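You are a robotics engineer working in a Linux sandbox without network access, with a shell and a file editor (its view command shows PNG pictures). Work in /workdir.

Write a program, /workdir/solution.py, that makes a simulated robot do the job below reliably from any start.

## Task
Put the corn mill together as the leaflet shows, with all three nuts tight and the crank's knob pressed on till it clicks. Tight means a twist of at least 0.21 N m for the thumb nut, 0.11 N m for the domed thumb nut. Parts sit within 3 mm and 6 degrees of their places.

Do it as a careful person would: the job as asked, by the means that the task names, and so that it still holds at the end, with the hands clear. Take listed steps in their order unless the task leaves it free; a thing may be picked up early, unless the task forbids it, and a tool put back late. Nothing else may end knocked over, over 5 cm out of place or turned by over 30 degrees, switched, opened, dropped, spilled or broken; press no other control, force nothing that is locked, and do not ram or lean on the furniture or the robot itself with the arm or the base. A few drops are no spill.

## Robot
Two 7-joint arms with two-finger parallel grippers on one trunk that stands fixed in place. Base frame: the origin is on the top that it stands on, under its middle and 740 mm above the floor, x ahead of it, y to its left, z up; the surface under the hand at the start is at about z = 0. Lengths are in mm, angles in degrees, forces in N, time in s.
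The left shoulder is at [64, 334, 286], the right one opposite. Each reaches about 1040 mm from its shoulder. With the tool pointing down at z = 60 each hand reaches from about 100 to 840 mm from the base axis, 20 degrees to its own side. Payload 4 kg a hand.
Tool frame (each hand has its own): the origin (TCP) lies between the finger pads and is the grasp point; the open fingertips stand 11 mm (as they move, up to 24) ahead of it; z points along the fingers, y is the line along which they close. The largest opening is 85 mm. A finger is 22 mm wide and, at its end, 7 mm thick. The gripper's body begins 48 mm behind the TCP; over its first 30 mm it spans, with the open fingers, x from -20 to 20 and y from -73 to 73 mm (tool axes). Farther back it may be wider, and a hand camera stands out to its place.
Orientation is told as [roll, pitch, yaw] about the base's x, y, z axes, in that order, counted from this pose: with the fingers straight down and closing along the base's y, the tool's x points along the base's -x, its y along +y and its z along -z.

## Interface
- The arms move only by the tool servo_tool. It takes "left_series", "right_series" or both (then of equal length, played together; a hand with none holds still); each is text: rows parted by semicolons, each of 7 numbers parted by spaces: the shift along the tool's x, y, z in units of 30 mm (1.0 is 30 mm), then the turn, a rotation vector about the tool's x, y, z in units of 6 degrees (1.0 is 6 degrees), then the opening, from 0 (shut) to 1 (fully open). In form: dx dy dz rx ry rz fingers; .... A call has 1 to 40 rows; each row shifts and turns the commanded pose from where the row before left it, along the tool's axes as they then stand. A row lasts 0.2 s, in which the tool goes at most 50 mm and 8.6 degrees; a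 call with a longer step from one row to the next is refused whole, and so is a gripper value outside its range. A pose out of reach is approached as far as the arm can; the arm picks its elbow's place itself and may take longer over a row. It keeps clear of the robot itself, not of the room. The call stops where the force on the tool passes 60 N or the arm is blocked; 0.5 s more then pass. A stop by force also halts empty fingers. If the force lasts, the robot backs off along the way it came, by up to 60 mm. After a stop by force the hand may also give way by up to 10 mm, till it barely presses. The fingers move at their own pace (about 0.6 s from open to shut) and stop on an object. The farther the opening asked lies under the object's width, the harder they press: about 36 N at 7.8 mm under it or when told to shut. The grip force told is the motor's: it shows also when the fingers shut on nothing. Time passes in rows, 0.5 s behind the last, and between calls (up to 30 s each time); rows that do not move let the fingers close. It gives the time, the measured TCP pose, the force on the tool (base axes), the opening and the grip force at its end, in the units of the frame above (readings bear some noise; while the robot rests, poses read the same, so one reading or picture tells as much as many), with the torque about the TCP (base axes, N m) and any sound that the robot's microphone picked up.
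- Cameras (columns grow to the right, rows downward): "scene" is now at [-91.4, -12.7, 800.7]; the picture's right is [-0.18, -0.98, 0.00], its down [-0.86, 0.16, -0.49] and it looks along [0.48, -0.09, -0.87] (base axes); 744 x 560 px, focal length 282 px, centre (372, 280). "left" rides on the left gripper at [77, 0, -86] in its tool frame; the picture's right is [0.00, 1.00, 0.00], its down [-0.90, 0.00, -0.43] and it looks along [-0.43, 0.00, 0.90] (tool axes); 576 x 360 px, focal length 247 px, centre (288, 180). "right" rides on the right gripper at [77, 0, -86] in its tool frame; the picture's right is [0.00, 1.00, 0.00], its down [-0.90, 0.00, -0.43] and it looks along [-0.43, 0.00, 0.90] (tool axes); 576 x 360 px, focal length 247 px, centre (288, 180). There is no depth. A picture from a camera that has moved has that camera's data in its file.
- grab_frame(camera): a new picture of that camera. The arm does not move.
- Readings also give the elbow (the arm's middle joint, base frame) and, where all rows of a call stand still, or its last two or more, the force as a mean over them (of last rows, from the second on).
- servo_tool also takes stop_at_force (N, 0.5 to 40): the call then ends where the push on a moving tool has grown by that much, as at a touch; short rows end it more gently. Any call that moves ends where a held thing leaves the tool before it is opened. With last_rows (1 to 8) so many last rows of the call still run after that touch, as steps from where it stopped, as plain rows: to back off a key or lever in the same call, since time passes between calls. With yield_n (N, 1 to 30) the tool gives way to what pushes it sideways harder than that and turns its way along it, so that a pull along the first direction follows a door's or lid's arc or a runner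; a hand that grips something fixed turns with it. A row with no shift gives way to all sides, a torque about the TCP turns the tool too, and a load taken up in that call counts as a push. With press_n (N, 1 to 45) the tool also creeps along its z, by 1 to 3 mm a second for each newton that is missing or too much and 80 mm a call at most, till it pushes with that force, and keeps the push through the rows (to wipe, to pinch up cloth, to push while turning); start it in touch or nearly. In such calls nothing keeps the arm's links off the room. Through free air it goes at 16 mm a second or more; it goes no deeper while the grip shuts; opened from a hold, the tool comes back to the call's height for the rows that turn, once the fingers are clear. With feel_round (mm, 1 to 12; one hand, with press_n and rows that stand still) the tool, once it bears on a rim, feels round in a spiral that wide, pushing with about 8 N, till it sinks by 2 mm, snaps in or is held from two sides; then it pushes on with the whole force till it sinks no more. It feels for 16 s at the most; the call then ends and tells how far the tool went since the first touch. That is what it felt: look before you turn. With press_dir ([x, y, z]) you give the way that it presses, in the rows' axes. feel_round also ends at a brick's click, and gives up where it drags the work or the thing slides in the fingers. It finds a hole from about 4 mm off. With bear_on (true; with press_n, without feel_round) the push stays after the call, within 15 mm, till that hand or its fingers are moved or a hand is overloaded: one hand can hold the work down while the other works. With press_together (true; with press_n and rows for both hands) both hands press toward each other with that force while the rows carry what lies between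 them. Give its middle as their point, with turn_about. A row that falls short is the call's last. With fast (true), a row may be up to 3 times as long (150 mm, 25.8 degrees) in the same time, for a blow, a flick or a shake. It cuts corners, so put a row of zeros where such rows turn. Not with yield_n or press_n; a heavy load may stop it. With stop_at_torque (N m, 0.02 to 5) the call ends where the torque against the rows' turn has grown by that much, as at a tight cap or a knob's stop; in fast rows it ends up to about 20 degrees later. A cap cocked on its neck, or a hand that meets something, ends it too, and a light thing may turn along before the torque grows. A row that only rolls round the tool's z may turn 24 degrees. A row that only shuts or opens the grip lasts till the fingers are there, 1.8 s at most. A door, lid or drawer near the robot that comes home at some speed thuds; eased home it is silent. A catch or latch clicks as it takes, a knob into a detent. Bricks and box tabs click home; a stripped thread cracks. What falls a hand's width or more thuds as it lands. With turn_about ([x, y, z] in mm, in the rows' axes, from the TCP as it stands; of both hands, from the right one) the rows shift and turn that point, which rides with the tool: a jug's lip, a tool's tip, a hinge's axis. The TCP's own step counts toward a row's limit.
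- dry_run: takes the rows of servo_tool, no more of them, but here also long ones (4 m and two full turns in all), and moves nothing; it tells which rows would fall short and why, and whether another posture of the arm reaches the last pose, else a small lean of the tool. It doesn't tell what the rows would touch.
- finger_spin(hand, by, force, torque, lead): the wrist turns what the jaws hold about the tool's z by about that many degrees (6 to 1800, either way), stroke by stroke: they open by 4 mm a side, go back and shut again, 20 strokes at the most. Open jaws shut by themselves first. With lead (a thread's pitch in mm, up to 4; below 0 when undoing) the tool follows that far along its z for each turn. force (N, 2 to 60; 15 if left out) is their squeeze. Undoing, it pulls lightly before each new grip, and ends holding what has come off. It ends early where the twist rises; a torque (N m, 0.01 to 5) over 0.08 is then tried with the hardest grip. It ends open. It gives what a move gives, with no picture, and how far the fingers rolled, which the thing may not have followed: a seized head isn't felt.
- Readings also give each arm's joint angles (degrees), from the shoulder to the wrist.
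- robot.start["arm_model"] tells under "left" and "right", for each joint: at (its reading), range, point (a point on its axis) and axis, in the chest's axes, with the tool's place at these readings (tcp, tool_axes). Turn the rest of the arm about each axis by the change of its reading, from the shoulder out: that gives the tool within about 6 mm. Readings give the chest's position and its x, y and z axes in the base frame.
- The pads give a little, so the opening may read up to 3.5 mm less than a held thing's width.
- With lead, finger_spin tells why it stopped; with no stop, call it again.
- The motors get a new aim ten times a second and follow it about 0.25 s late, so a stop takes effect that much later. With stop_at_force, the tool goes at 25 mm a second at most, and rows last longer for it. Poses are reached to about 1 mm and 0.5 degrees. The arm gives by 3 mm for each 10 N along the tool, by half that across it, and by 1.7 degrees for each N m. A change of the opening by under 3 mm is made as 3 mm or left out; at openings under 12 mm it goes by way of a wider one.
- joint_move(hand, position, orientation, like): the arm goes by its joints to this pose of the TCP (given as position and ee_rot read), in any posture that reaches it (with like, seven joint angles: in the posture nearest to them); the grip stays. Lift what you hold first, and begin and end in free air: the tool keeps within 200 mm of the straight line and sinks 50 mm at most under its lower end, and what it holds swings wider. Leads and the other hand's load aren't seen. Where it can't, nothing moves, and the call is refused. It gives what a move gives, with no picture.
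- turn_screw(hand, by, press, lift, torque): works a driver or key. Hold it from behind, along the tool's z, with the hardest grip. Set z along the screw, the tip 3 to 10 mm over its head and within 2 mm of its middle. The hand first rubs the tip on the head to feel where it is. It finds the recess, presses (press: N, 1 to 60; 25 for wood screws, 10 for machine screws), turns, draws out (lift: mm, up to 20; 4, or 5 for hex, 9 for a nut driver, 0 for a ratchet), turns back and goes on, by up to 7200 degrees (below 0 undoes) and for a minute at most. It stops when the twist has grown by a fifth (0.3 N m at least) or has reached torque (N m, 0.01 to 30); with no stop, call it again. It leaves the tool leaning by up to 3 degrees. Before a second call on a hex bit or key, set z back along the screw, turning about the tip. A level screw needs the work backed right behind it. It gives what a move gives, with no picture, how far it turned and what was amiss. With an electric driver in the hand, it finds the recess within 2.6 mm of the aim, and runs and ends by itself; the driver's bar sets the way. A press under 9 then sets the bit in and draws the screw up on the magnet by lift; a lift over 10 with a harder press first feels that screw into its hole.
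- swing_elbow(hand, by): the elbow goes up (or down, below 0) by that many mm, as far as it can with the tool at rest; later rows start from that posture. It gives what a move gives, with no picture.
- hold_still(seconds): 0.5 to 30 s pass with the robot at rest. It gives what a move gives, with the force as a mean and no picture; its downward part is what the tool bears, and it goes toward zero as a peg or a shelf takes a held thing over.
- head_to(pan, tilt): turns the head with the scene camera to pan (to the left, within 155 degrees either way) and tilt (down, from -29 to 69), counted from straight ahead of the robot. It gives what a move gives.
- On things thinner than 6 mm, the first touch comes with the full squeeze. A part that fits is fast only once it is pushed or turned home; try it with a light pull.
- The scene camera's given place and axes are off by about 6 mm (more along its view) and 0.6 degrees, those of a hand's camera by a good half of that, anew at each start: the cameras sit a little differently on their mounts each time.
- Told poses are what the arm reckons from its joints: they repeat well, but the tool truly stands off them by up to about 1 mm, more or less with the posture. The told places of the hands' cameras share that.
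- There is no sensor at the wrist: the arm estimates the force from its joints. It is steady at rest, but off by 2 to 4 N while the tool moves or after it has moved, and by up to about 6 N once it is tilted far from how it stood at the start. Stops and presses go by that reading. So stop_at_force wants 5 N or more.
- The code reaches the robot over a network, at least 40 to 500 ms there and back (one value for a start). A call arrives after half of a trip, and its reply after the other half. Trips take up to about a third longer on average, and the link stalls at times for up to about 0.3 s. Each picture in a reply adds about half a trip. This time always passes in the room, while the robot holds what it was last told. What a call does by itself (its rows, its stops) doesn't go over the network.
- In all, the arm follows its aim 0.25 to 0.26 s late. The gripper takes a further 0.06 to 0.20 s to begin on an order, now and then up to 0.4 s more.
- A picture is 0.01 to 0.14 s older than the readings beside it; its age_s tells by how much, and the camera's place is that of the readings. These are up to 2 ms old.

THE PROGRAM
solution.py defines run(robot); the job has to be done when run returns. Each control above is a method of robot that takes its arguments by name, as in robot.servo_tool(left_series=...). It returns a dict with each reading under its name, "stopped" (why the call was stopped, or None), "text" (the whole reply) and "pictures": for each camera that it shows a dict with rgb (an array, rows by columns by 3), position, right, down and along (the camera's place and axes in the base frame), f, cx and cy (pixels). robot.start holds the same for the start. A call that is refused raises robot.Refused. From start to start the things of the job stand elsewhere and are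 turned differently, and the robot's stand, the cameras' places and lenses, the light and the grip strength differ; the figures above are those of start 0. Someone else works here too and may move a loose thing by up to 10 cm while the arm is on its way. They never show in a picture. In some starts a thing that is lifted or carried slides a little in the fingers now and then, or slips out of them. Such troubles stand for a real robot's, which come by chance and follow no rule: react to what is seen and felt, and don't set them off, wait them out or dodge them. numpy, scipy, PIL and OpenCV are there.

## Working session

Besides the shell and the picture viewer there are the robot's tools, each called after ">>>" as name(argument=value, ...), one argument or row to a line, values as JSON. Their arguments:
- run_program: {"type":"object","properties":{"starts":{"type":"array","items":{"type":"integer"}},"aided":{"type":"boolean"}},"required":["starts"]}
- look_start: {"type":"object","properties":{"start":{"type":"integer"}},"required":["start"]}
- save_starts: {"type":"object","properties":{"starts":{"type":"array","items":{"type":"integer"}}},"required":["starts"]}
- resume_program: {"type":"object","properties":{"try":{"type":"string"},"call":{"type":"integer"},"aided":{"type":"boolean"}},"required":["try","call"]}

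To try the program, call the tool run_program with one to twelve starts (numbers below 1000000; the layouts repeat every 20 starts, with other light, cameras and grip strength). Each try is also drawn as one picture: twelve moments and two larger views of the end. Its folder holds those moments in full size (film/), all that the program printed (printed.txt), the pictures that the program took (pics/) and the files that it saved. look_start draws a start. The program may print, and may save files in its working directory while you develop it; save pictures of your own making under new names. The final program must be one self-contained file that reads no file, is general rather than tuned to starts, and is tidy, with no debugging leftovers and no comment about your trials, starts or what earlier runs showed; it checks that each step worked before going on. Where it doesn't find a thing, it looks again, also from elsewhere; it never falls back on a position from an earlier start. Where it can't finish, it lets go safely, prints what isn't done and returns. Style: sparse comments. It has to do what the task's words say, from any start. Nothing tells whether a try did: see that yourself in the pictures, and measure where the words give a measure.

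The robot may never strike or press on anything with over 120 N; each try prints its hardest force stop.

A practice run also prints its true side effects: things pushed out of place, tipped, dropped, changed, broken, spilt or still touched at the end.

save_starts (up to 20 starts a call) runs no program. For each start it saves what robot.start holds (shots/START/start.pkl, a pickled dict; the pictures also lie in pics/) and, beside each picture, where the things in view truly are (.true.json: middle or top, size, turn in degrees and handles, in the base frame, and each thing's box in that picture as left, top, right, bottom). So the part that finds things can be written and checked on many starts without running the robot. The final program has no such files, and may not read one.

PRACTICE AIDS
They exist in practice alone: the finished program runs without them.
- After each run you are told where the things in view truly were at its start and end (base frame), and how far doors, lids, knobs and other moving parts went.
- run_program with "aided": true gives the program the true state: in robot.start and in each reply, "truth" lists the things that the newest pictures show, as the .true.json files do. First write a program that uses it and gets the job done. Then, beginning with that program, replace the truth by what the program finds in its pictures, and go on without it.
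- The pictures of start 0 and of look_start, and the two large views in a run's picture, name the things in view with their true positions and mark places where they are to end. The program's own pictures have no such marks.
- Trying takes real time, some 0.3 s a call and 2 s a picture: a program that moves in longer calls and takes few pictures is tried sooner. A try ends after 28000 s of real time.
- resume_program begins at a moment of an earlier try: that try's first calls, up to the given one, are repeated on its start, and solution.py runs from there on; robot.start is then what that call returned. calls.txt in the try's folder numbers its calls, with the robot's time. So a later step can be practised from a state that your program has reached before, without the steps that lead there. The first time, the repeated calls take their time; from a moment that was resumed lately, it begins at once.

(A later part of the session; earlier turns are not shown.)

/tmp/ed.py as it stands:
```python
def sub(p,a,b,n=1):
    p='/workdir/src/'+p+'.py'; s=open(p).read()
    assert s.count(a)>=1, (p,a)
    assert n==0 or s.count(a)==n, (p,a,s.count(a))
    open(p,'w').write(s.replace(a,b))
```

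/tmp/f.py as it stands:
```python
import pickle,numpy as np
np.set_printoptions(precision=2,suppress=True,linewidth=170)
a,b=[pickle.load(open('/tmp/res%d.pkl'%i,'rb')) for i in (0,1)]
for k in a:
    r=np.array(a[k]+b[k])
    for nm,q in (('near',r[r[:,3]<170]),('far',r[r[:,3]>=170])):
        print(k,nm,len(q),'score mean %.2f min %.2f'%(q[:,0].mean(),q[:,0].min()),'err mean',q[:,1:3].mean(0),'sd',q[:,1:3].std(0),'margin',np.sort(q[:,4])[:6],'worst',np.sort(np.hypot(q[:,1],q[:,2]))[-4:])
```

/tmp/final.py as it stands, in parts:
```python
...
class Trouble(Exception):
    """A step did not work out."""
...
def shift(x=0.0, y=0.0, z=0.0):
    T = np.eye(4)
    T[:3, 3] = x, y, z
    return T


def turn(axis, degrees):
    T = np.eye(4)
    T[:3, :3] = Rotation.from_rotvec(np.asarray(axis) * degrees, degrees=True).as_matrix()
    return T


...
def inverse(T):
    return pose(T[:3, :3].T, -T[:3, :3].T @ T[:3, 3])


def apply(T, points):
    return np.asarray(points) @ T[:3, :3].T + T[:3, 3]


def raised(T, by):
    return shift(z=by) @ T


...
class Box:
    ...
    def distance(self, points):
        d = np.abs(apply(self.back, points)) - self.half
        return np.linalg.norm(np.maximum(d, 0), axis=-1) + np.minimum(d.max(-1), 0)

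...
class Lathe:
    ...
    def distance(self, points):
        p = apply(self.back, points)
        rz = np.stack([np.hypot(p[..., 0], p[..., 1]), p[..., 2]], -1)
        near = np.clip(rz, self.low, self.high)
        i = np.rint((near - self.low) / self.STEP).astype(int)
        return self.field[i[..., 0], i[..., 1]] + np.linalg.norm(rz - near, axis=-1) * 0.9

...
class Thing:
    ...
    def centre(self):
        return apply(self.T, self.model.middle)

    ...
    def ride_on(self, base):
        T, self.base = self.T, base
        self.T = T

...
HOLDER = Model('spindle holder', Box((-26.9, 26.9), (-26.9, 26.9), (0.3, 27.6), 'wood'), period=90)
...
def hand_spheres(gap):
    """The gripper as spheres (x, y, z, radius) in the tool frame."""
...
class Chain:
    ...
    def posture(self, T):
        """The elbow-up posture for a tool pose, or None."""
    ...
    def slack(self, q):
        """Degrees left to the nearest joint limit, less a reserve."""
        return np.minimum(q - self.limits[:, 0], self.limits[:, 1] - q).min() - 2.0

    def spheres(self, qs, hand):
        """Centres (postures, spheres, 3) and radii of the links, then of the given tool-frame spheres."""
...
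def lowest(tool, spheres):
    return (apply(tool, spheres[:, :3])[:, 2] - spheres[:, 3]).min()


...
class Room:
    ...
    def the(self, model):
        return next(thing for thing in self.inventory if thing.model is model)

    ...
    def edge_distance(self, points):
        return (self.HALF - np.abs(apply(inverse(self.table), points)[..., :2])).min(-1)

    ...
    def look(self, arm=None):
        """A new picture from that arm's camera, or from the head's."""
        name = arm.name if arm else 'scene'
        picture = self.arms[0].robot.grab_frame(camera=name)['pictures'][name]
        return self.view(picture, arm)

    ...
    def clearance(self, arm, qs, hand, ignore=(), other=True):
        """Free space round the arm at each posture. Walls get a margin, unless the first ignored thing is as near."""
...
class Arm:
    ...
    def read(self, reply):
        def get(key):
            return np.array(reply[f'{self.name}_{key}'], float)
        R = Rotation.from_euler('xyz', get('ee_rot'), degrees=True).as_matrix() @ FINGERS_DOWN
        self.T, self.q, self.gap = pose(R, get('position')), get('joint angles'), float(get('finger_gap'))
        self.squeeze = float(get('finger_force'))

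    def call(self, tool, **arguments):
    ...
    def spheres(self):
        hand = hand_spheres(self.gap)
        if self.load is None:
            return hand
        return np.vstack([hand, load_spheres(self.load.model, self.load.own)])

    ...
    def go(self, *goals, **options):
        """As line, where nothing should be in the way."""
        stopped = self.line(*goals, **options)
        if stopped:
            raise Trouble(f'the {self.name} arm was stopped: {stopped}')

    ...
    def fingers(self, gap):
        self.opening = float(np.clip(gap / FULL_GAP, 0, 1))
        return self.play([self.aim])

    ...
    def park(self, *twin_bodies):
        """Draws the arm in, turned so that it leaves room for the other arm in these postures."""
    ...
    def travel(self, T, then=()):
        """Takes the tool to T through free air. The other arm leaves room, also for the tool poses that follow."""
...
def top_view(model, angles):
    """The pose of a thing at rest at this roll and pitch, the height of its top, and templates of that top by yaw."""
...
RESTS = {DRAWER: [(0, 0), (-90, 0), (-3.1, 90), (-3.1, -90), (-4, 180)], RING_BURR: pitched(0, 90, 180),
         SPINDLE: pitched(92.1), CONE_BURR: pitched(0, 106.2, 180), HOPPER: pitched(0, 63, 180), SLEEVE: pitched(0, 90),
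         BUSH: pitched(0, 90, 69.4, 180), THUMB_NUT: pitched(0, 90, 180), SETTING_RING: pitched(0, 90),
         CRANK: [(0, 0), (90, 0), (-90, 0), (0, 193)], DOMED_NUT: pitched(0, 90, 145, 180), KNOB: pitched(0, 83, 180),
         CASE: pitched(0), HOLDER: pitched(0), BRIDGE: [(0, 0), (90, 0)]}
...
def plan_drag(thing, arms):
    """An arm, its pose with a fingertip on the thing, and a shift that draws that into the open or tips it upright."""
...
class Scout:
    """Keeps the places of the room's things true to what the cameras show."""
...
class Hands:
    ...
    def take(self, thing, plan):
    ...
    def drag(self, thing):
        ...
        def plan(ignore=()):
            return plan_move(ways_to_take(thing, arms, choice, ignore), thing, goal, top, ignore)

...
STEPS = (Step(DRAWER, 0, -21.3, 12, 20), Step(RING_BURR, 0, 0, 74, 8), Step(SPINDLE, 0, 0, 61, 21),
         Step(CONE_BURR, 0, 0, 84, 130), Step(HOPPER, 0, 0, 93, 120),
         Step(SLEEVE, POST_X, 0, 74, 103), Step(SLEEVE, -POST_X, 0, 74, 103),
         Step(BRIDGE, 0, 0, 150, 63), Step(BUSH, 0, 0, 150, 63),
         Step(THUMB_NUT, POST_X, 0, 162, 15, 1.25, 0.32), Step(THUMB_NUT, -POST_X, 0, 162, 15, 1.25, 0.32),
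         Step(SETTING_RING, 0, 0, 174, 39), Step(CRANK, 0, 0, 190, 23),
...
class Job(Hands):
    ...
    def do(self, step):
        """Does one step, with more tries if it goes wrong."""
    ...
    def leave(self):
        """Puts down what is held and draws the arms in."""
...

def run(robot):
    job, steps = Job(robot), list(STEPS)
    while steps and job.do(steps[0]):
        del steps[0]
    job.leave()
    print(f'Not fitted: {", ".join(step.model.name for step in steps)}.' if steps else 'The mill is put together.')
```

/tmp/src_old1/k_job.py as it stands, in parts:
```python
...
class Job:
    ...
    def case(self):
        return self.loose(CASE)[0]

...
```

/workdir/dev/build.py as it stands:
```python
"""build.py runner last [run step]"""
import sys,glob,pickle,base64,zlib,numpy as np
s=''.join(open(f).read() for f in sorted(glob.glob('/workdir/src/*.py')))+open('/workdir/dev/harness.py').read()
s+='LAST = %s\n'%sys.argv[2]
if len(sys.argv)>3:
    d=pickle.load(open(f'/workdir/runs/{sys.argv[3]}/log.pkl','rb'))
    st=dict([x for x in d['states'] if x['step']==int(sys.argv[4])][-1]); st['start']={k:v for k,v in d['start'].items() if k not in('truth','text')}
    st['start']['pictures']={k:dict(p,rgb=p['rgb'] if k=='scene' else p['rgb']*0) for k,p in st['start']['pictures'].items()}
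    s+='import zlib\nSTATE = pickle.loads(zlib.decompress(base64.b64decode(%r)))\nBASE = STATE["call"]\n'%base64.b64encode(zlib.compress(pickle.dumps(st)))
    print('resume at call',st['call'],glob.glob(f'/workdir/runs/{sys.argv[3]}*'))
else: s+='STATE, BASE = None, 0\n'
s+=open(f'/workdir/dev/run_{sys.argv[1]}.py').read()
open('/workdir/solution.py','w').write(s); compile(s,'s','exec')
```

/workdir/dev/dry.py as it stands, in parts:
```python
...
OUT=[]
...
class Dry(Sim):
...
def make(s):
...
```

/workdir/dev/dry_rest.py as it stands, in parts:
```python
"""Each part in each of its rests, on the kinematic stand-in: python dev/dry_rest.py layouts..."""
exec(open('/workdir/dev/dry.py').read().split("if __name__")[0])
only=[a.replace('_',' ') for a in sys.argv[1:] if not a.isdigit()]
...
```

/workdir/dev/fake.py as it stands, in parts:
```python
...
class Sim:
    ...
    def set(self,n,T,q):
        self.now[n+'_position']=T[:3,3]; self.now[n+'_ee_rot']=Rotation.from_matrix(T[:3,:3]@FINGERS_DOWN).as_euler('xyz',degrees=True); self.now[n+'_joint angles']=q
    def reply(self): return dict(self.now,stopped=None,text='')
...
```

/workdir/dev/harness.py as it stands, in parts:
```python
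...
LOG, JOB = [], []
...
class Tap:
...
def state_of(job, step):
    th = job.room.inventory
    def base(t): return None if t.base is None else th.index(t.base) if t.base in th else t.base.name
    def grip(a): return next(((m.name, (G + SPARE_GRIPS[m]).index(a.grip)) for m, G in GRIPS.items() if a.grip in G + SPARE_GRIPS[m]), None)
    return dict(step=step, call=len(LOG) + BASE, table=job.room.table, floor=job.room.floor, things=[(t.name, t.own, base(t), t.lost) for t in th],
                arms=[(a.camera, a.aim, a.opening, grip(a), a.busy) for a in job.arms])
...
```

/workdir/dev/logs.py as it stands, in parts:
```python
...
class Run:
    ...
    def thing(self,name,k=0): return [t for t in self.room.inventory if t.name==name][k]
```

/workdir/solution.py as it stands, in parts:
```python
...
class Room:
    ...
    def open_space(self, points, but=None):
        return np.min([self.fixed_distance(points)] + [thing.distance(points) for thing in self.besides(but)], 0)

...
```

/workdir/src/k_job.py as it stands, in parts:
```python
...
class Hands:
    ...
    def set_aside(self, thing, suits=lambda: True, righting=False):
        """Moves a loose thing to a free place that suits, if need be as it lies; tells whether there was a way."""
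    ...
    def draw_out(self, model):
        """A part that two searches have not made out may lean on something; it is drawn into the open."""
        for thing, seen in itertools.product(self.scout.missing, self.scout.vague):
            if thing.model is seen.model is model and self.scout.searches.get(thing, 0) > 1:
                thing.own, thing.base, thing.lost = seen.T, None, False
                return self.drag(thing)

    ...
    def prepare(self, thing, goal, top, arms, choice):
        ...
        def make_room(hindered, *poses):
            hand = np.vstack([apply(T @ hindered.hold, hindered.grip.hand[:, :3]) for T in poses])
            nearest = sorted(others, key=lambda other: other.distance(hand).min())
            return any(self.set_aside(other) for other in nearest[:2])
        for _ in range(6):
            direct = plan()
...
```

```bash
cd /workdir; export OMP_NUM_THREADS=1 OPENBLAS_NUM_THREADS=1; cat > dev/run_drop2.py <<'EOF'

TRUE_NAMES={'CASE':'corn mill case','DRAWER':'meal drawer','BUSH':'brass bush','DOMED_NUT':'domed thumb nut','KNOB':'crank knob'}
def true_name(m): return next((v for k,v in TRUE_NAMES.items() if globals()[k] is m), m.name)
def compare(th):
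    for e in LOG[::-1][:30]:
        c=[t for t in e['reply'].get('truth') or [] if t['name']==true_name(th.model)]
        if c:
            t=min(c,key=lambda t:np.linalg.norm(np.array(t['centre'])-th.centre)); h=th.hull
            return note('COMPARE',th.name,'lost' if th.lost else 'found','belief',(h.min(0)+h.max(0))/2,th.T[2,:3],'truth',t['centre'],t['tilt'],t['yaw'],t['foot_top_z'])
    note('COMPARE',th.name,'lost' if th.lost else 'found','no truth')
def rig(job, rnd):
    room=job.room; search, take, draw_out = job.scout.search, job.take, job.draw_out
    drops, drags = {}, []
    def search_():
        wanted=[t for t in room.inventory if t.lost and t.own is not None]
        views=search()
        for t in wanted:
            try: compare(t)
            except Exception: note('compare failed')
        return views
    def take_(thing, plan):
        take(thing, plan)
        if rnd.random()>(0.42,0.1,0)[drops.get(thing,0)] or sum(drops.values())>=7: return
        arm=plan.arm; here=thing.T; kind=rnd.choice(['lift','carry','near'],p=[.25,.35,.4])
        others=[o for o in room.loose if o is not thing]+[room.the(HOLDER),job.case]
        for n in range(300):
            a=rnd.uniform(0,2*np.pi); tilt=turn([np.cos(a),np.sin(a),0],rnd.uniform(3,25))
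            c=thing.centre; h=rnd.uniform(95,180)
            if kind=='lift': xy,h=c[:2],rnd.uniform(25,95)
            elif kind=='carry' or n>200: xy=c[:2]+(job.case.centre-c)[:2]*rnd.uniform(0,.8)+rnd.normal(0,25,2)
            else:
                o=others[rnd.integers(len(others))]
                if np.linalg.norm((o.centre-c)[:2])>350+n*2: continue
                b=rnd.uniform(0,2*np.pi); xy=o.centre[:2]+np.array([np.cos(b),np.sin(b)])*rnd.uniform(0,o.model.radius+thing.model.radius+10)
                d=o.distance(np.array([[*xy,5.]]))[0]
                if d<(thing.model.radius*.6 if o is job.case else 3) or d>thing.model.radius+8: continue
            if room.edge_distance(np.r_[xy,0])<90 and kind!='lift': continue
            if job.case.distance(np.array([[*xy,30.]]))[0]<thing.model.radius*.6+6 and kind!='lift': continue
            T=shift(*xy)@tilt@shift(*-c)@here; T=raised(T,h-apply(T,thing.model.hull)[:,2].min())
            tool=T@inverse(thing.own); q=arm.chain.posture(tool); hand=hand_spheres(arm.grip.wide)
            if q is None or arm.chain.slack(q)<6 or room.clearance(arm,q,np.vstack([hand,arm.spheres()]),other=False)[0]<(4 if kind=='lift' else 20) or lowest(tool,hand)<12: continue
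            try: arm.go(tool,step=15) if kind=='lift' else arm.travel(tool)
            except NoWay: continue
            note('DROP',thing.name,kind,h,thing.centre); drops[thing]=drops.get(thing,0)+1
            arm.load=None; thing.ride_on(None); thing.lost=True
            arm.fingers(arm.grip.wide); arm.call('hold_still',seconds=1)
            room.errand=None
            raise Trouble('dropped on purpose')
    def draw_out_(model):
        draw_out(model)
        for th in room.loose:
            if th.model is model and th in drops and th not in drags and len(drags)<2 and not any(a.load for a in job.arms):
                drags.append(th)
                try: plan_drag(th,job.arms)
                except NoPlan: drags.pop(); continue
                note('FORCED DRAG',th.name,th.centre,th.T[2,:3]); job.drag(th); note('AFTER DRAG',th.centre,th.T[2,:3])
    job.scout.search, job.take, job.draw_out = search_, take_, draw_out_
def run(robot):
    tap, states = Tap(robot, robot.start), []
    def save(): pickle.dump(dict(start=robot.start, now=robot.start, states=states, state=None), open('log.pkl', 'wb'))
    try:
        job = Job(tap); JOB.append(job)
        rig(job, np.random.default_rng(int(abs(sum(robot.start['left_position'])+sum(robot.start['right_position']))*10)+5))
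        for i, step in enumerate(STEPS):
            job.arms[0].call('hold_still', seconds=0.5)
            states.append(state_of(job, i)); note('=== step', i); save()
            if not job.do(step):
                print('FAILED', i); note('FAILED', i)
                if i not in (0,3,4,9,10): break
        job.arms[0].call('hold_still', seconds=0.5)
        states.append(state_of(job, max(LAST) + 1)); note('=== end')
        job.leave(); job.room.look(); print('end')
    except Exception:
        note(traceback.format_exc()[-1500:]); print(traceback.format_exc()[-150:])
    finally:
        save()
EOF
cat > /tmp/dry2.py <<'EOF'
__name__='x'
exec(open('/workdir/dev/dry.py').read())
src=open('/workdir/dev/run_drop2.py').read(); exec(src[:src.index('def run(robot)')]); LOG=[]
compare=lambda t:None
note0=note
def note(*a):
    if a[0] in('DROP','FORCED DRAG'): OUT.append('<%s>'%' '.join(str(np.round(x)) if not isinstance(x,str) else x for x in a))
    note0(*a)
def search(self):
    for t in self.room.inventory:
        if t.own is not None and t.lost:
            t.lost=False
            if t.base is None and t.model in RESTS: t.own=shift(*t.centre[:2])@top_view(t.model,RESTS[t.model][0])[0]
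Scout.search=search
Dry.hold_still=lambda self,**k:self.reply()
for s in map(int,sys.argv[1:]):
    sim,job=make(s); OUT.clear(); t0=time.time()
    rig(job,np.random.default_rng(s))
    job.scout.catch_up=lambda n:job.scout.search()
    try:
        for a in job.arms: a.park()
        for step in STEPS:
            if not job.do(step): OUT.append('FAILED'); break
        job.leave()
    except Exception: OUT.append(traceback.format_exc()[-900:])
    print(s,'%.0fs'%(time.time()-t0),sim.calls,' '.join(OUT),flush=True)
EOF
(timeout 500 python /tmp/dry2.py 0 3 > /tmp/d0.txt 2>&1 &) ; timeout 500 python /tmp/dry2.py 15 8 > /tmp/d1.txt 2>&1; sleep 5; cat /tmp/d0.txt /tmp/d1.txt; python dev/final.py /tmp/f.py
```

```text
drawer: dropped on purpose
hopper: dropped on purpose
sleeve: dropped on purpose
sleeve: dropped on purpose
thumb nut: dropped on purpose
thumb nut: dropped on purpose
thumb nut: dropped on purpose
thumb nut: no grip suits the thumb nut
thumb nut: no grip suits the thumb nut
thumb nut: no grip suits the thumb nut
thumb nut: no grip suits the thumb nut
thumb nut: no grip suits the thumb nut
thumb nut: no grip suits the thumb nut
thumb nut: no grip suits the thumb nut
thumb nut: no grip suits the thumb nut
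thumb nut: no grip suits the thumb nut
thumb nut: no grip suits the thumb nut
0 486s 192 <set aside hopper [0. 0. 1.]> hoppe:l0/1 drawe:r0/8 <DROP drawer lift 67.0 [201. 141. 114.]> <TROUBLE dropped on purpose> drawe:r0/5 ring :l0/1 spind:l30/12 cone :l30/11 hoppe:l30/11 <DROP hopper near 153.0 [363. 273. 192.]> <TROUBLE dropped on purpose> hoppe:r30/11 sleev:l0/1 <DROP sleeve near 144.0 [264. 386. 182.]> <TROUBLE dropped on purpose> <FORCED DRAG sleeve [264. 386.  38.] [0. 0. 1.]> <drag sleeve left> sleev:l15/10 sleev:l0/3 <DROP sleeve near 170.0 [315. 349. 208.]> <TROUBLE dropped on purpose> <FORCED DRAG sleeve [315. 349.  38.] [0. 0. 1.]> <drag sleeve left> sleev:r-15/9 bridg:r0/2 bush:r30/15 <set aside thumb nut [0. 0. 1.]> thumb:r40/27 <DROP thumb nut lift 66.0 [ 154. -329.   74.]> <TROUBLE dropped on purpose> <set aside thumb nut [0. 0. 1.]> thumb:r40/23 thumb:r0/2 <set aside thumb nut [0. 0. 1.]> thumb:r15/9 <DROP thumb nut near 177.0 [ 319. -343.  186.]> <TROUBLE dropped on purpose> <set aside knob [-1.   0.   0.1]> knob:r110/40 <set aside setting ring [0. 0. 1.]> setti:r45/18 <DROP setting ring lift 82.0 [ 133. -428.   93.]> <TROUBLE dropped on purpose> <set aside setting ring [0. 0. 1.]> setti:r45/18 <set aside setting ring [0. 0. 1.]> setti:r30/12 <set aside setting ring [0. 0. 1.]> setti:r30/12 <set aside setting ring [0. 0. 1.]> setti:r30/12 <set aside setting ring [0. 0. 1.]> setti:r30/12 <set aside setting ring [0. 0. 1.]> setti:r30/12 <TROUBLE no grip suits the thumb nut> <set aside setting ring [0. 0. 1.]> setti:r30/12 <set aside setting ring [0. 0. 1.]> setti:r30/12 <set aside setting ring [0. 0. 1.]> setti:r30/12 <set aside setting ring [0. 0. 1.]> setti:r30/12 <set aside setting ring [0. 0. 1.]> setti:r30/12 <set aside setting ring [0. 0. 1.]> setti:r30/12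 <TROUBLE no grip suits the thumb nut> <set aside setting ring [0. 0. 1.]> setti:r30/12 <set aside setting ring [0. 0. 1.]> setti:r30/12 <set aside setting ring [0. 0. 1.]> setti:r30/12 <set aside setting ring [0. 0. 1.]> setti:r30/12 <set aside setting ring [0. 0. 1.]> setti:r30/12 <set aside setting ring [0. 0. 1.]> setti:r30/12 <TROUBLE no grip suits the thumb nut> <set aside setting ring [0. 0. 1.]> setti:r30/12 <set aside setting ring [0. 0. 1.]> setti:r30/12 <set aside setting ring [0. 0. 1.]> setti:r30/12 <set aside setting ring [0. 0. 1.]> setti:r30/12 <set aside setting ring [0. 0. 1.]> setti:r30/12 <set aside setting ring [0. 0. 1.]> setti:r30/12 <TROUBLE no grip suits the thumb nut> <set aside setting ring [0. 0. 1.]> setti:r30/12 <set aside setting ring [0. 0. 1.]> setti:r30/12 <set aside setting ring [0. 0. 1.]> setti:r30/12 <set aside setting ring [0. 0. 1.]> setti:r30/12 <set aside setting ring [0. 0. 1.]> setti:r30/12 <set aside setting ring [0. 0. 1.]> setti:r30/12 <TROUBLE no grip suits the thumb nut> <set aside setting ring [0. 0. 1.]> setti:r30/12 <set aside setting ring [0. 0. 1.]> setti:r30/12 <set aside setting ring [0. 0. 1.]> setti:r30/12 <set aside setting ring [0. 0. 1.]> setti:r30/12 <set aside setting ring [0. 0. 1.]> setti:r30/12 <set aside setting ring [0. 0. 1.]> setti:r30/12 <TROUBLE no grip suits the thumb nut> <set aside setting ring [0. 0. 1.]> setti:r30/12 <set aside setting ring [0. 0. 1.]> setti:r30/12 <set aside setting ring [0. 0. 1.]> setti:r30/12 <set aside setting ring [0. 0. 1.]> setti:r30/12 <set aside setting ring [0. 0. 1.]> setti:r30/12 <set aside setting ring [0. 0. 1.]> setti:r30/12 <TROUBLE no grip suits the thumb nut> <set aside setting ring [0. 0. 1.]> setti:r30/12 <set aside setting ring [0. 0. 1.]> setti:r30/12 <set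 aside setting ring [0. 0. 1.]> setti:r30/12 <set aside setting ring [0. 0. 1.]> setti:r30/12 <set aside setting ring [0. 0. 1.]> setti:r30/12 <set aside setting ring [0. 0. 1.]> setti:r30/12 <TROUBLE no grip suits the thumb nut> <set aside setting ring [0. 0. 1.]> setti:r30/12 <set aside setting ring [0. 0. 1.]> setti:r30/12 <set aside setting ring [0. 0. 1.]> setti:r30/12 <set aside setting ring [0. 0. 1.]> setti:r30/12 <set aside setting ring [0. 0. 1.]> setti:r30/12 <set aside setting ring [0. 0. 1.]> setti:r30/12 <TROUBLE no grip suits the thumb nut> <set aside setting ring [0. 0. 1.]> setti:r30/12 <set aside setting ring [0. 0. 1.]> setti:r30/12 <set aside setting ring [0. 0. 1.]> setti:r30/12 <set aside setting ring [0. 0. 1.]> setti:r30/12 <set aside setting ring [0. 0. 1.]> setti:r30/12 <set aside setting ring [0. 0. 1.]> setti:r30/12 <TROUBLE no grip suits the thumb nut> FAILED
ring burr: dropped on purpose
bridge: dropped on purpose
setting ring: dropped on purpose
crank: dropped on purpose
crank: dropped on purpose
crank: dropped on purpose
crank: no grip suits the crank
crank: dropped on purpose
crank: no grip suits the crank
crank: no grip suits the crank
crank: no grip suits the crank
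crank: no grip suits the crank
crank: no grip suits the crank
crank: no grip suits the crank
crank: no grip suits the crank
15 464s 188 <set aside ring burr [0. 0. 1.]> ring :l15/11 drawe:l20/13 ring :l0/3 <DROP ring burr lift 49.0 [383. 427.  65.]> <TROUBLE dropped on purpose> ring :l0/3 spind:l30/16 cone :r30/11 hoppe:r45/16 sleev:l15/7 sleev:l0/1 bridg:r0/3 <DROP bridge near 140.0 [ 249. -382.  160.]> <TROUBLE dropped on purpose> bridg:r30/13 bush:r0/2 thumb:r0/2 thumb:l0/12 setti:r15/7 <DROP setting ring carry 117.0 [ 259. -261.  130.]> <TROUBLE dropped on purpose> <FORCED DRAG setting ring [ 259. -261.    8.] [0. 0. 1.]> <drag setting ring right> setti:l0/9 <crank yaw 180> crank:r0/1 <DROP crank carry 124.0 [398. -27. 142.]> <TROUBLE dropped on purpose> <FORCED DRAG crank [398. -27.  16.] [0. 0. 1.]> <drag crank left> <crank yaw 180> crank:r0/1 <DROP crank near 169.0 [ 350. -199.  193.]> <TROUBLE dropped on purpose> <crank yaw 180> <set aside knob [0. 0. 1.]> knob:r-45/13 <set aside knob [0. 0. 1.]> knob:r45/10 <set aside knob [0. 0. 1.]> knob:r45/10 <set aside knob [0. 0. 1.]> knob:r45/10 <set aside knob [0. 0. 1.]> knob:r45/10 <DROP knob carry 154.0 [ 211. -117.  177.]> <TROUBLE dropped on purpose> <crank yaw 180> <set aside knob [0. 0. 1.]> knob:r45/10 <set aside knob [0. 0. 1.]> knob:r45/10 <set aside knob [0. 0. 1.]> knob:r45/10 <set aside knob [0. 0. 1.]> knob:r45/10 <set aside knob [0. 0. 1.]> knob:r45/10 <set aside knob [0. 0. 1.]> knob:r45/10 <TROUBLE no grip suits the crank> <crank yaw 180> <set aside knob [0. 0. 1.]> knob:r45/10 <set aside knob [0. 0. 1.]> knob:r45/10 <set aside knob [0. 0. 1.]> knob:r45/10 <set aside knob [0. 0. 1.]> knob:r45/10 <set aside knob [0. 0. 1.]> knob:r45/10 <set aside knob [0. 0. 1.]> knob:r45/10 <DROP knob carry 151.0 [214. -88.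 176.]> <TROUBLE dropped on purpose> <crank yaw 180> <set aside knob [0. 0. 1.]> knob:l0/1 <set aside knob [0. 0. 1.]> knob:r45/10 <set aside knob [0. 0. 1.]> knob:r45/10 <set aside knob [0. 0. 1.]> knob:r45/10 <set aside knob [0. 0. 1.]> knob:r45/10 <set aside knob [0. 0. 1.]> knob:r45/10 <TROUBLE no grip suits the crank> <crank yaw 180> <set aside knob [0. 0. 1.]> knob:r45/10 <set aside knob [0. 0. 1.]> knob:r45/10 <set aside knob [0. 0. 1.]> knob:r45/10 <set aside knob [0. 0. 1.]> knob:r45/10 <set aside knob [0. 0. 1.]> knob:r45/10 <set aside knob [0. 0. 1.]> knob:r45/10 <TROUBLE no grip suits the crank> <crank yaw 180> <set aside knob [0. 0. 1.]> knob:r45/10 <set aside knob [0. 0. 1.]> knob:r45/10 <set aside knob [0. 0. 1.]> knob:r45/10 <set aside knob [0. 0. 1.]> knob:r45/10 <set aside knob [0. 0. 1.]> knob:r45/10 <set aside knob [0. 0. 1.]> knob:r45/10 <TROUBLE no grip suits the crank> <crank yaw 180> <set aside knob [0. 0. 1.]> knob:r45/10 <set aside knob [0. 0. 1.]> knob:r45/10 <set aside knob [0. 0. 1.]> knob:r45/10 <set aside knob [0. 0. 1.]> knob:r45/10 <set aside knob [0. 0. 1.]> knob:r45/10 <set aside knob [0. 0. 1.]> knob:r45/10 <TROUBLE no grip suits the crank> <crank yaw 180> <set aside knob [0. 0. 1.]> knob:r45/10 <set aside knob [0. 0. 1.]> knob:r45/10 <set aside knob [0. 0. 1.]> knob:r45/10 <set aside knob [0. 0. 1.]> knob:r45/10 <set aside knob [0. 0. 1.]> knob:r45/10 <set aside knob [0. 0. 1.]> knob:r45/10 <TROUBLE no grip suits the crank> <crank yaw 180> <set aside knob [0. 0. 1.]> knob:r45/10 <set aside knob [0. 0. 1.]> knob:r45/10 <set aside knob [0. 0. 1.]> knob:r45/10 <set aside knob [0. 0. 1.]> knob:r45/10 <set aside knob [0. 0. 1.]> knob:r45/10 <set aside knob [0. 0. 1.]> knob:r45/10 <TROUBLE no grip suits the crank> <crank yaw 180> <set aside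 knob [0. 0. 1.]> knob:r45/10 <set aside knob [0. 0. 1.]> knob:r45/10 <set aside knob [0. 0. 1.]> knob:r45/10 <set aside knob [0. 0. 1.]> knob:r45/10 <set aside knob [0. 0. 1.]> knob:r45/10 <set aside knob [0. 0. 1.]> knob:r45/10 <TROUBLE no grip suits the crank> FAILED
unused local eye in edges 123
undefined set() long [] lines 2409 comments 37
```

```bash
cd /workdir; export OMP_NUM_THREADS=1 OPENBLAS_NUM_THREADS=1; cat > /tmp/e1.py <<'EOF'
exec(open('/tmp/ed.py').read())
sub('k_job','''            hand = np.vstack([apply(T @ hindered.hold, hindered.grip.hand[:, :3]) for T in poses])
            nearest = sorted(others, key=lambda other: other.distance(hand).min())
            return any(self.set_aside(other) for other in nearest[:2])
''','''            hand = np.array([apply(T @ hindered.hold, hindered.grip.hand[:, :3]) for T in poses])
            free = {other: (other.distance(hand) - hindered.grip.hand[:, 3]).min() for other in others}
            return any(self.set_aside(other) for other in sorted(others, key=free.get) if free[other] < 6)
''')
EOF
python /tmp/e1.py
sed -i "s/^    if a\[0\] in('DROP','FORCED DRAG')/    if a[0]=='DROP': OUT.append(str(sorted((round(o.distance(shift(*(a[4]*[1,1,0]+[0,0,8]))[None,:3,3])[0]),o.name) for o in job.room.things if o.name!=a[1])[:2]))\n&/" /tmp/dry2.py
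(timeout 500 python /tmp/dry2.py 0 3 2>&1 | cut -c1-2500 > /tmp/d0.txt  &) ; timeout 500 python /tmp/dry2.py 15 8 2>&1 | cut -c1-2500 > /tmp/d1.txt ; sleep 25; cat /tmp/d0.txt /tmp/d1.txt | grep -v "on purpose$"
```

```text
15 80s 92 <set aside ring burr [0. 0. 1.]> ring :l15/11 drawe:l20/13 ring :l0/3 [(129, 'hopper'), (166, 'spindle holder')] <DROP ring burr lift 49.0 [383. 427.  65.]> <TROUBLE dropped on purpose> ring :l0/3 spind:l30/16 cone :r30/11 hoppe:r45/16 sleev:l15/7 sleev:l0/1 bridg:r0/3 [(96, 'setting ring'), (113, 'knob')] <DROP bridge near 140.0 [ 249. -382.  160.]> <TROUBLE dropped on purpose> bridg:r30/13 bush:r0/2 thumb:r0/2 thumb:l0/12 setti:r15/7 [(68, 'knob'), (81, 'domed nut')] <DROP setting ring carry 117.0 [ 259. -261.  130.]> <TROUBLE dropped on purpose> <FORCED DRAG setting ring [ 259. -261.    8.] [0. 0. 1.]> <drag setting ring right> setti:l0/9 <crank yaw 180> crank:r0/1 [(49, 'case'), (107, 'sleeve')] <DROP crank carry 124.0 [398. -27. 142.]> <TROUBLE dropped on purpose> <FORCED DRAG crank [398. -27.  16.] [0. 0. 1.]> <drag crank left> <crank yaw 180> crank:r0/1 [(15, 'domed nut'), (159, 'leaflet')] <DROP crank near 169.0 [ 350. -199.  193.]> <TROUBLE dropped on purpose> <crank yaw 180> <set aside crank [0. 0. 1.]> crank:r40/22 crank:r0/4 <fork left 24.3 45> domed:r0/6 <set aside knob [0. 0. 1.]> knob:r-35/13 knob:l0/4 [(93, 'case'), (117, 'drawer')] <DROP knob carry 154.0 [ 274. -117.  177.]> <TROUBLE dropped on purpose> knob:l0/1
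8 76s 99 <set aside hopper [0. 0. 1.]> hoppe:r0/1 [(27, 'crank'), (35, 'setting ring')] <DROP hopper near 147.0 [ 293. -153.  181.]> <TROUBLE dropped on purpose> <set aside domed nut [0. 0. 1.]> domed:l0/4 [(33, 'case'), (124, 'drawer')] <DROP domed nut lift 57.0 [294.  97.  67.]> <TROUBLE dropped on purpose> <set aside domed nut [0. 0. 1.]> domed:l0/4 drawe:r0/10 ring :l0/1 [(12, 'sleeve'), (77, 'leaflet')] <DROP ring burr near 121.0 [523. 347. 143.]> <TROUBLE dropped on purpose> ring :l-15/7 spind:l0/9 cone :l30/11 hoppe:l45/16 sleev:l0/2 [(18, 'spindle holder'), (182, 'thumb nut')] <DROP sleeve near 111.0 [325. 448. 149.]> <TROUBLE dropped on purpose> <FORCED DRAG sleeve [325. 448.  38.] [0. 0. 1.]> <drag sleeve left> sleev:l0/6 sleev:l0/1 bridg:r-30/53 bush:r0/3 [(53, 'crank'), (64, 'thumb nut')] <DROP bush carry 165.0 [ 363. -115.  177.]> <TROUBLE dropped on purpose> bush:l0/1 thumb:r0/1 thumb:l0/1 [(38, 'case'), (74, 'leaflet')] <DROP thumb nut carry 109.0 [468. -80. 118.]> <TROUBLE dropped on purpose> thumb:l0/1 [(18, 'domed nut'), (34, 'setting ring')] <DROP thumb nut near 158.0 [222. -85. 168.]> <TROUBLE dropped on purpose> <FORCED DRAG thumb nut [222. -85.   7.] [0. 0. 1.]> <drag thumb nut right> thumb:l0/1 setti:l0/2 <crank yaw 0> crank:l0/1 <fork right 21.2 45> domed:l0/1 <set aside knob [0. 0. 1.]> knob:l45/14 knob:l0/1
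```

```bash
cd /workdir; export OMP_NUM_THREADS=1 OPENBLAS_NUM_THREADS=1; cat /tmp/d0.txt | grep -v "on purpose$"; cat > dev/dry_drop.py <<'EOF'
"""Dry runs with forced drops: python dev/dry_drop.py seeds..."""
__name__='x'
exec(open('/workdir/dev/dry.py').read())
src=open('/workdir/dev/run_drop2.py').read(); exec(src[:src.index('def run(robot)')]); LOG=[]
compare=lambda t:None
note0=note
def note(*a):
    if a[0] in('DROP','FORCED DRAG'): OUT.append('<%s>'%' '.join(str(np.round(x)) if not isinstance(x,str) else x for x in a))
    if a[0]=='DROP': FELL.add(a[1])
    note0(*a)
FELL=set()
def search(self):
    room=self.room
    for t in room.inventory:
        if t.own is not None and t.lost:
            t.lost=False
            if t.name in FELL:
                FELL.discard(t.name); c=t.centre; R=RESTS[t.model]
                rest=R[0] if RND.random()<.35 else R[RND.integers(len(R))]
                for n in range(2000):
                    t.own=shift(*c[:2]+RND.normal(0,10+n/10,2))@turn(Z,RND.uniform(0,360))@top_view(t.model,rest)[0]
                    if room.open_space(t.hull,t).min()>.5 and room.edge_distance(t.hull).min()>1: break
                OUT.append('[%s %s gap %.0f]'%(rest,np.round(t.centre[:2]),room.open_space(t.hull,t).min()))
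Scout.search=search
drag0=Job.drag
def drag(self,thing):
    way=plan_drag(thing,self.arms)[2]; drag0(self,thing); thing.T=shift(*way)@thing.T
Job.drag=drag
Dry.hold_still=lambda self,**k:self.reply()
import io
for s in map(int,sys.argv[1:]):
    sim,job=make(s%20); OUT.clear(); t0=time.time(); RND=np.random.default_rng(s+1000)
    rig(job,np.random.default_rng(s))
    job.scout.catch_up=lambda n:job.scout.search()
    try:
      with contextlib.redirect_stdout(io.StringIO()):
        for a in job.arms: a.park()
        for step in STEPS:
            if not job.do(step): OUT.append('FAILED'); pickle.dump([(t.name,t.T) for t in job.room.things],open(f'/tmp/dd_{s}.pkl','wb')); break
        job.leave()
    except Exception: OUT.append(traceback.format_exc()[-900:])
    print(s,'%.0fs'%(time.time()-t0),sim.calls,' '.join(OUT),flush=True)
EOF
python dev/build.py drop2 "range(15)"; cp solution.py old/drop021.py; rm -rf old/src021; cp -r src old/src021
nohup python dev/dry_drop.py $(seq 20 2 79) > /tmp/dd0.txt 2>&1 &
nohup python dev/dry_drop.py $(seq 21 2 79) > /tmp/dd1.txt 2>&1 &
sleep 150; cat /tmp/dd0.txt /tmp/dd1.txt | cut -c1-2500
```

```text
20 128s 115 <set aside hopper [0. 0. 1.]> hoppe:l0/1 <DROP hopper carry 130.0 [395.  68. 165.]> <TROUBLE dropped on purpose> [(0, 180) [383.  62.] gap 52] <set aside hopper [-0.9  0.   0.5]> hoppe:r-122/45 drawe:r0/8 ring :l0/1 spind:l30/12 <DROP spindle carry 164.0 [333.  35. 239.]> <TROUBLE dropped on purpose> [(0, 92.1) [351.  42.] gap 1] <FORCED DRAG spindle [351.  42.   7.] [-1.  0. -0.]> <drag spindle right> spind:l55/32 <DROP spindle carry 102.0 [395.  73. 121.]> <TROUBLE dropped on purpose> [(0, 92.1) [386.  70.] gap 48] spind:l65/33 cone :l30/14 <FORCED DRAG hopper [367. 169.  42.] [-1.  0.  0.]> <drag hopper right> hoppe:r-30/11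 sleev:l0/1 sleev:l0/3 <DROP sleeve near 171.0 [360. 338. 210.]> <TROUBLE dropped on purpose> [(0, 0) [339. 354.] gap 17] sleev:r-15/6 bridg:r0/2 <DROP bridge lift 67.0 [ 425. -459.   76.]> <TROUBLE dropped on purpose> [(0, 0) [ 412. -452.] gap 51] bridg:r0/3 bush:r30/15 <set aside thumb nut [0. 0. 1.]> thumb:r40/27 thumb:r0/2 <set aside thumb nut [0. 0. 1.]> thumb:r15/9 <DROP thumb nut lift 81.0 [ 258. -463.   89.]> <TROUBLE dropped on purpose> [(0, 180) [ 250. -453.] gap 81] <set aside thumb nut [-1.  0.  0.]> thumb:r122/56 <set aside thumb nut [0. 0. 1.]> thumb:r30/27 thumb:r0/1 setti:r45/18 <crank yaw 0> crank:l-15/10 <fork left 21.1 45> domed:r0/9 <set aside knob [-1.   0.   0.1]> knob:r110/40 <set aside knob [0. 0. 1.]> knob:l45/19 <DROP knob near 127.0 [257. 365. 145.]> <TROUBLE dropped on purpose> [(0, 180) [253. 380.] gap 10] <set aside knob [-1.   0.   0.1]> knob:l122/67 <set aside knob [0. 0. 1.]> knob:l45/20 knob:r0/1
```

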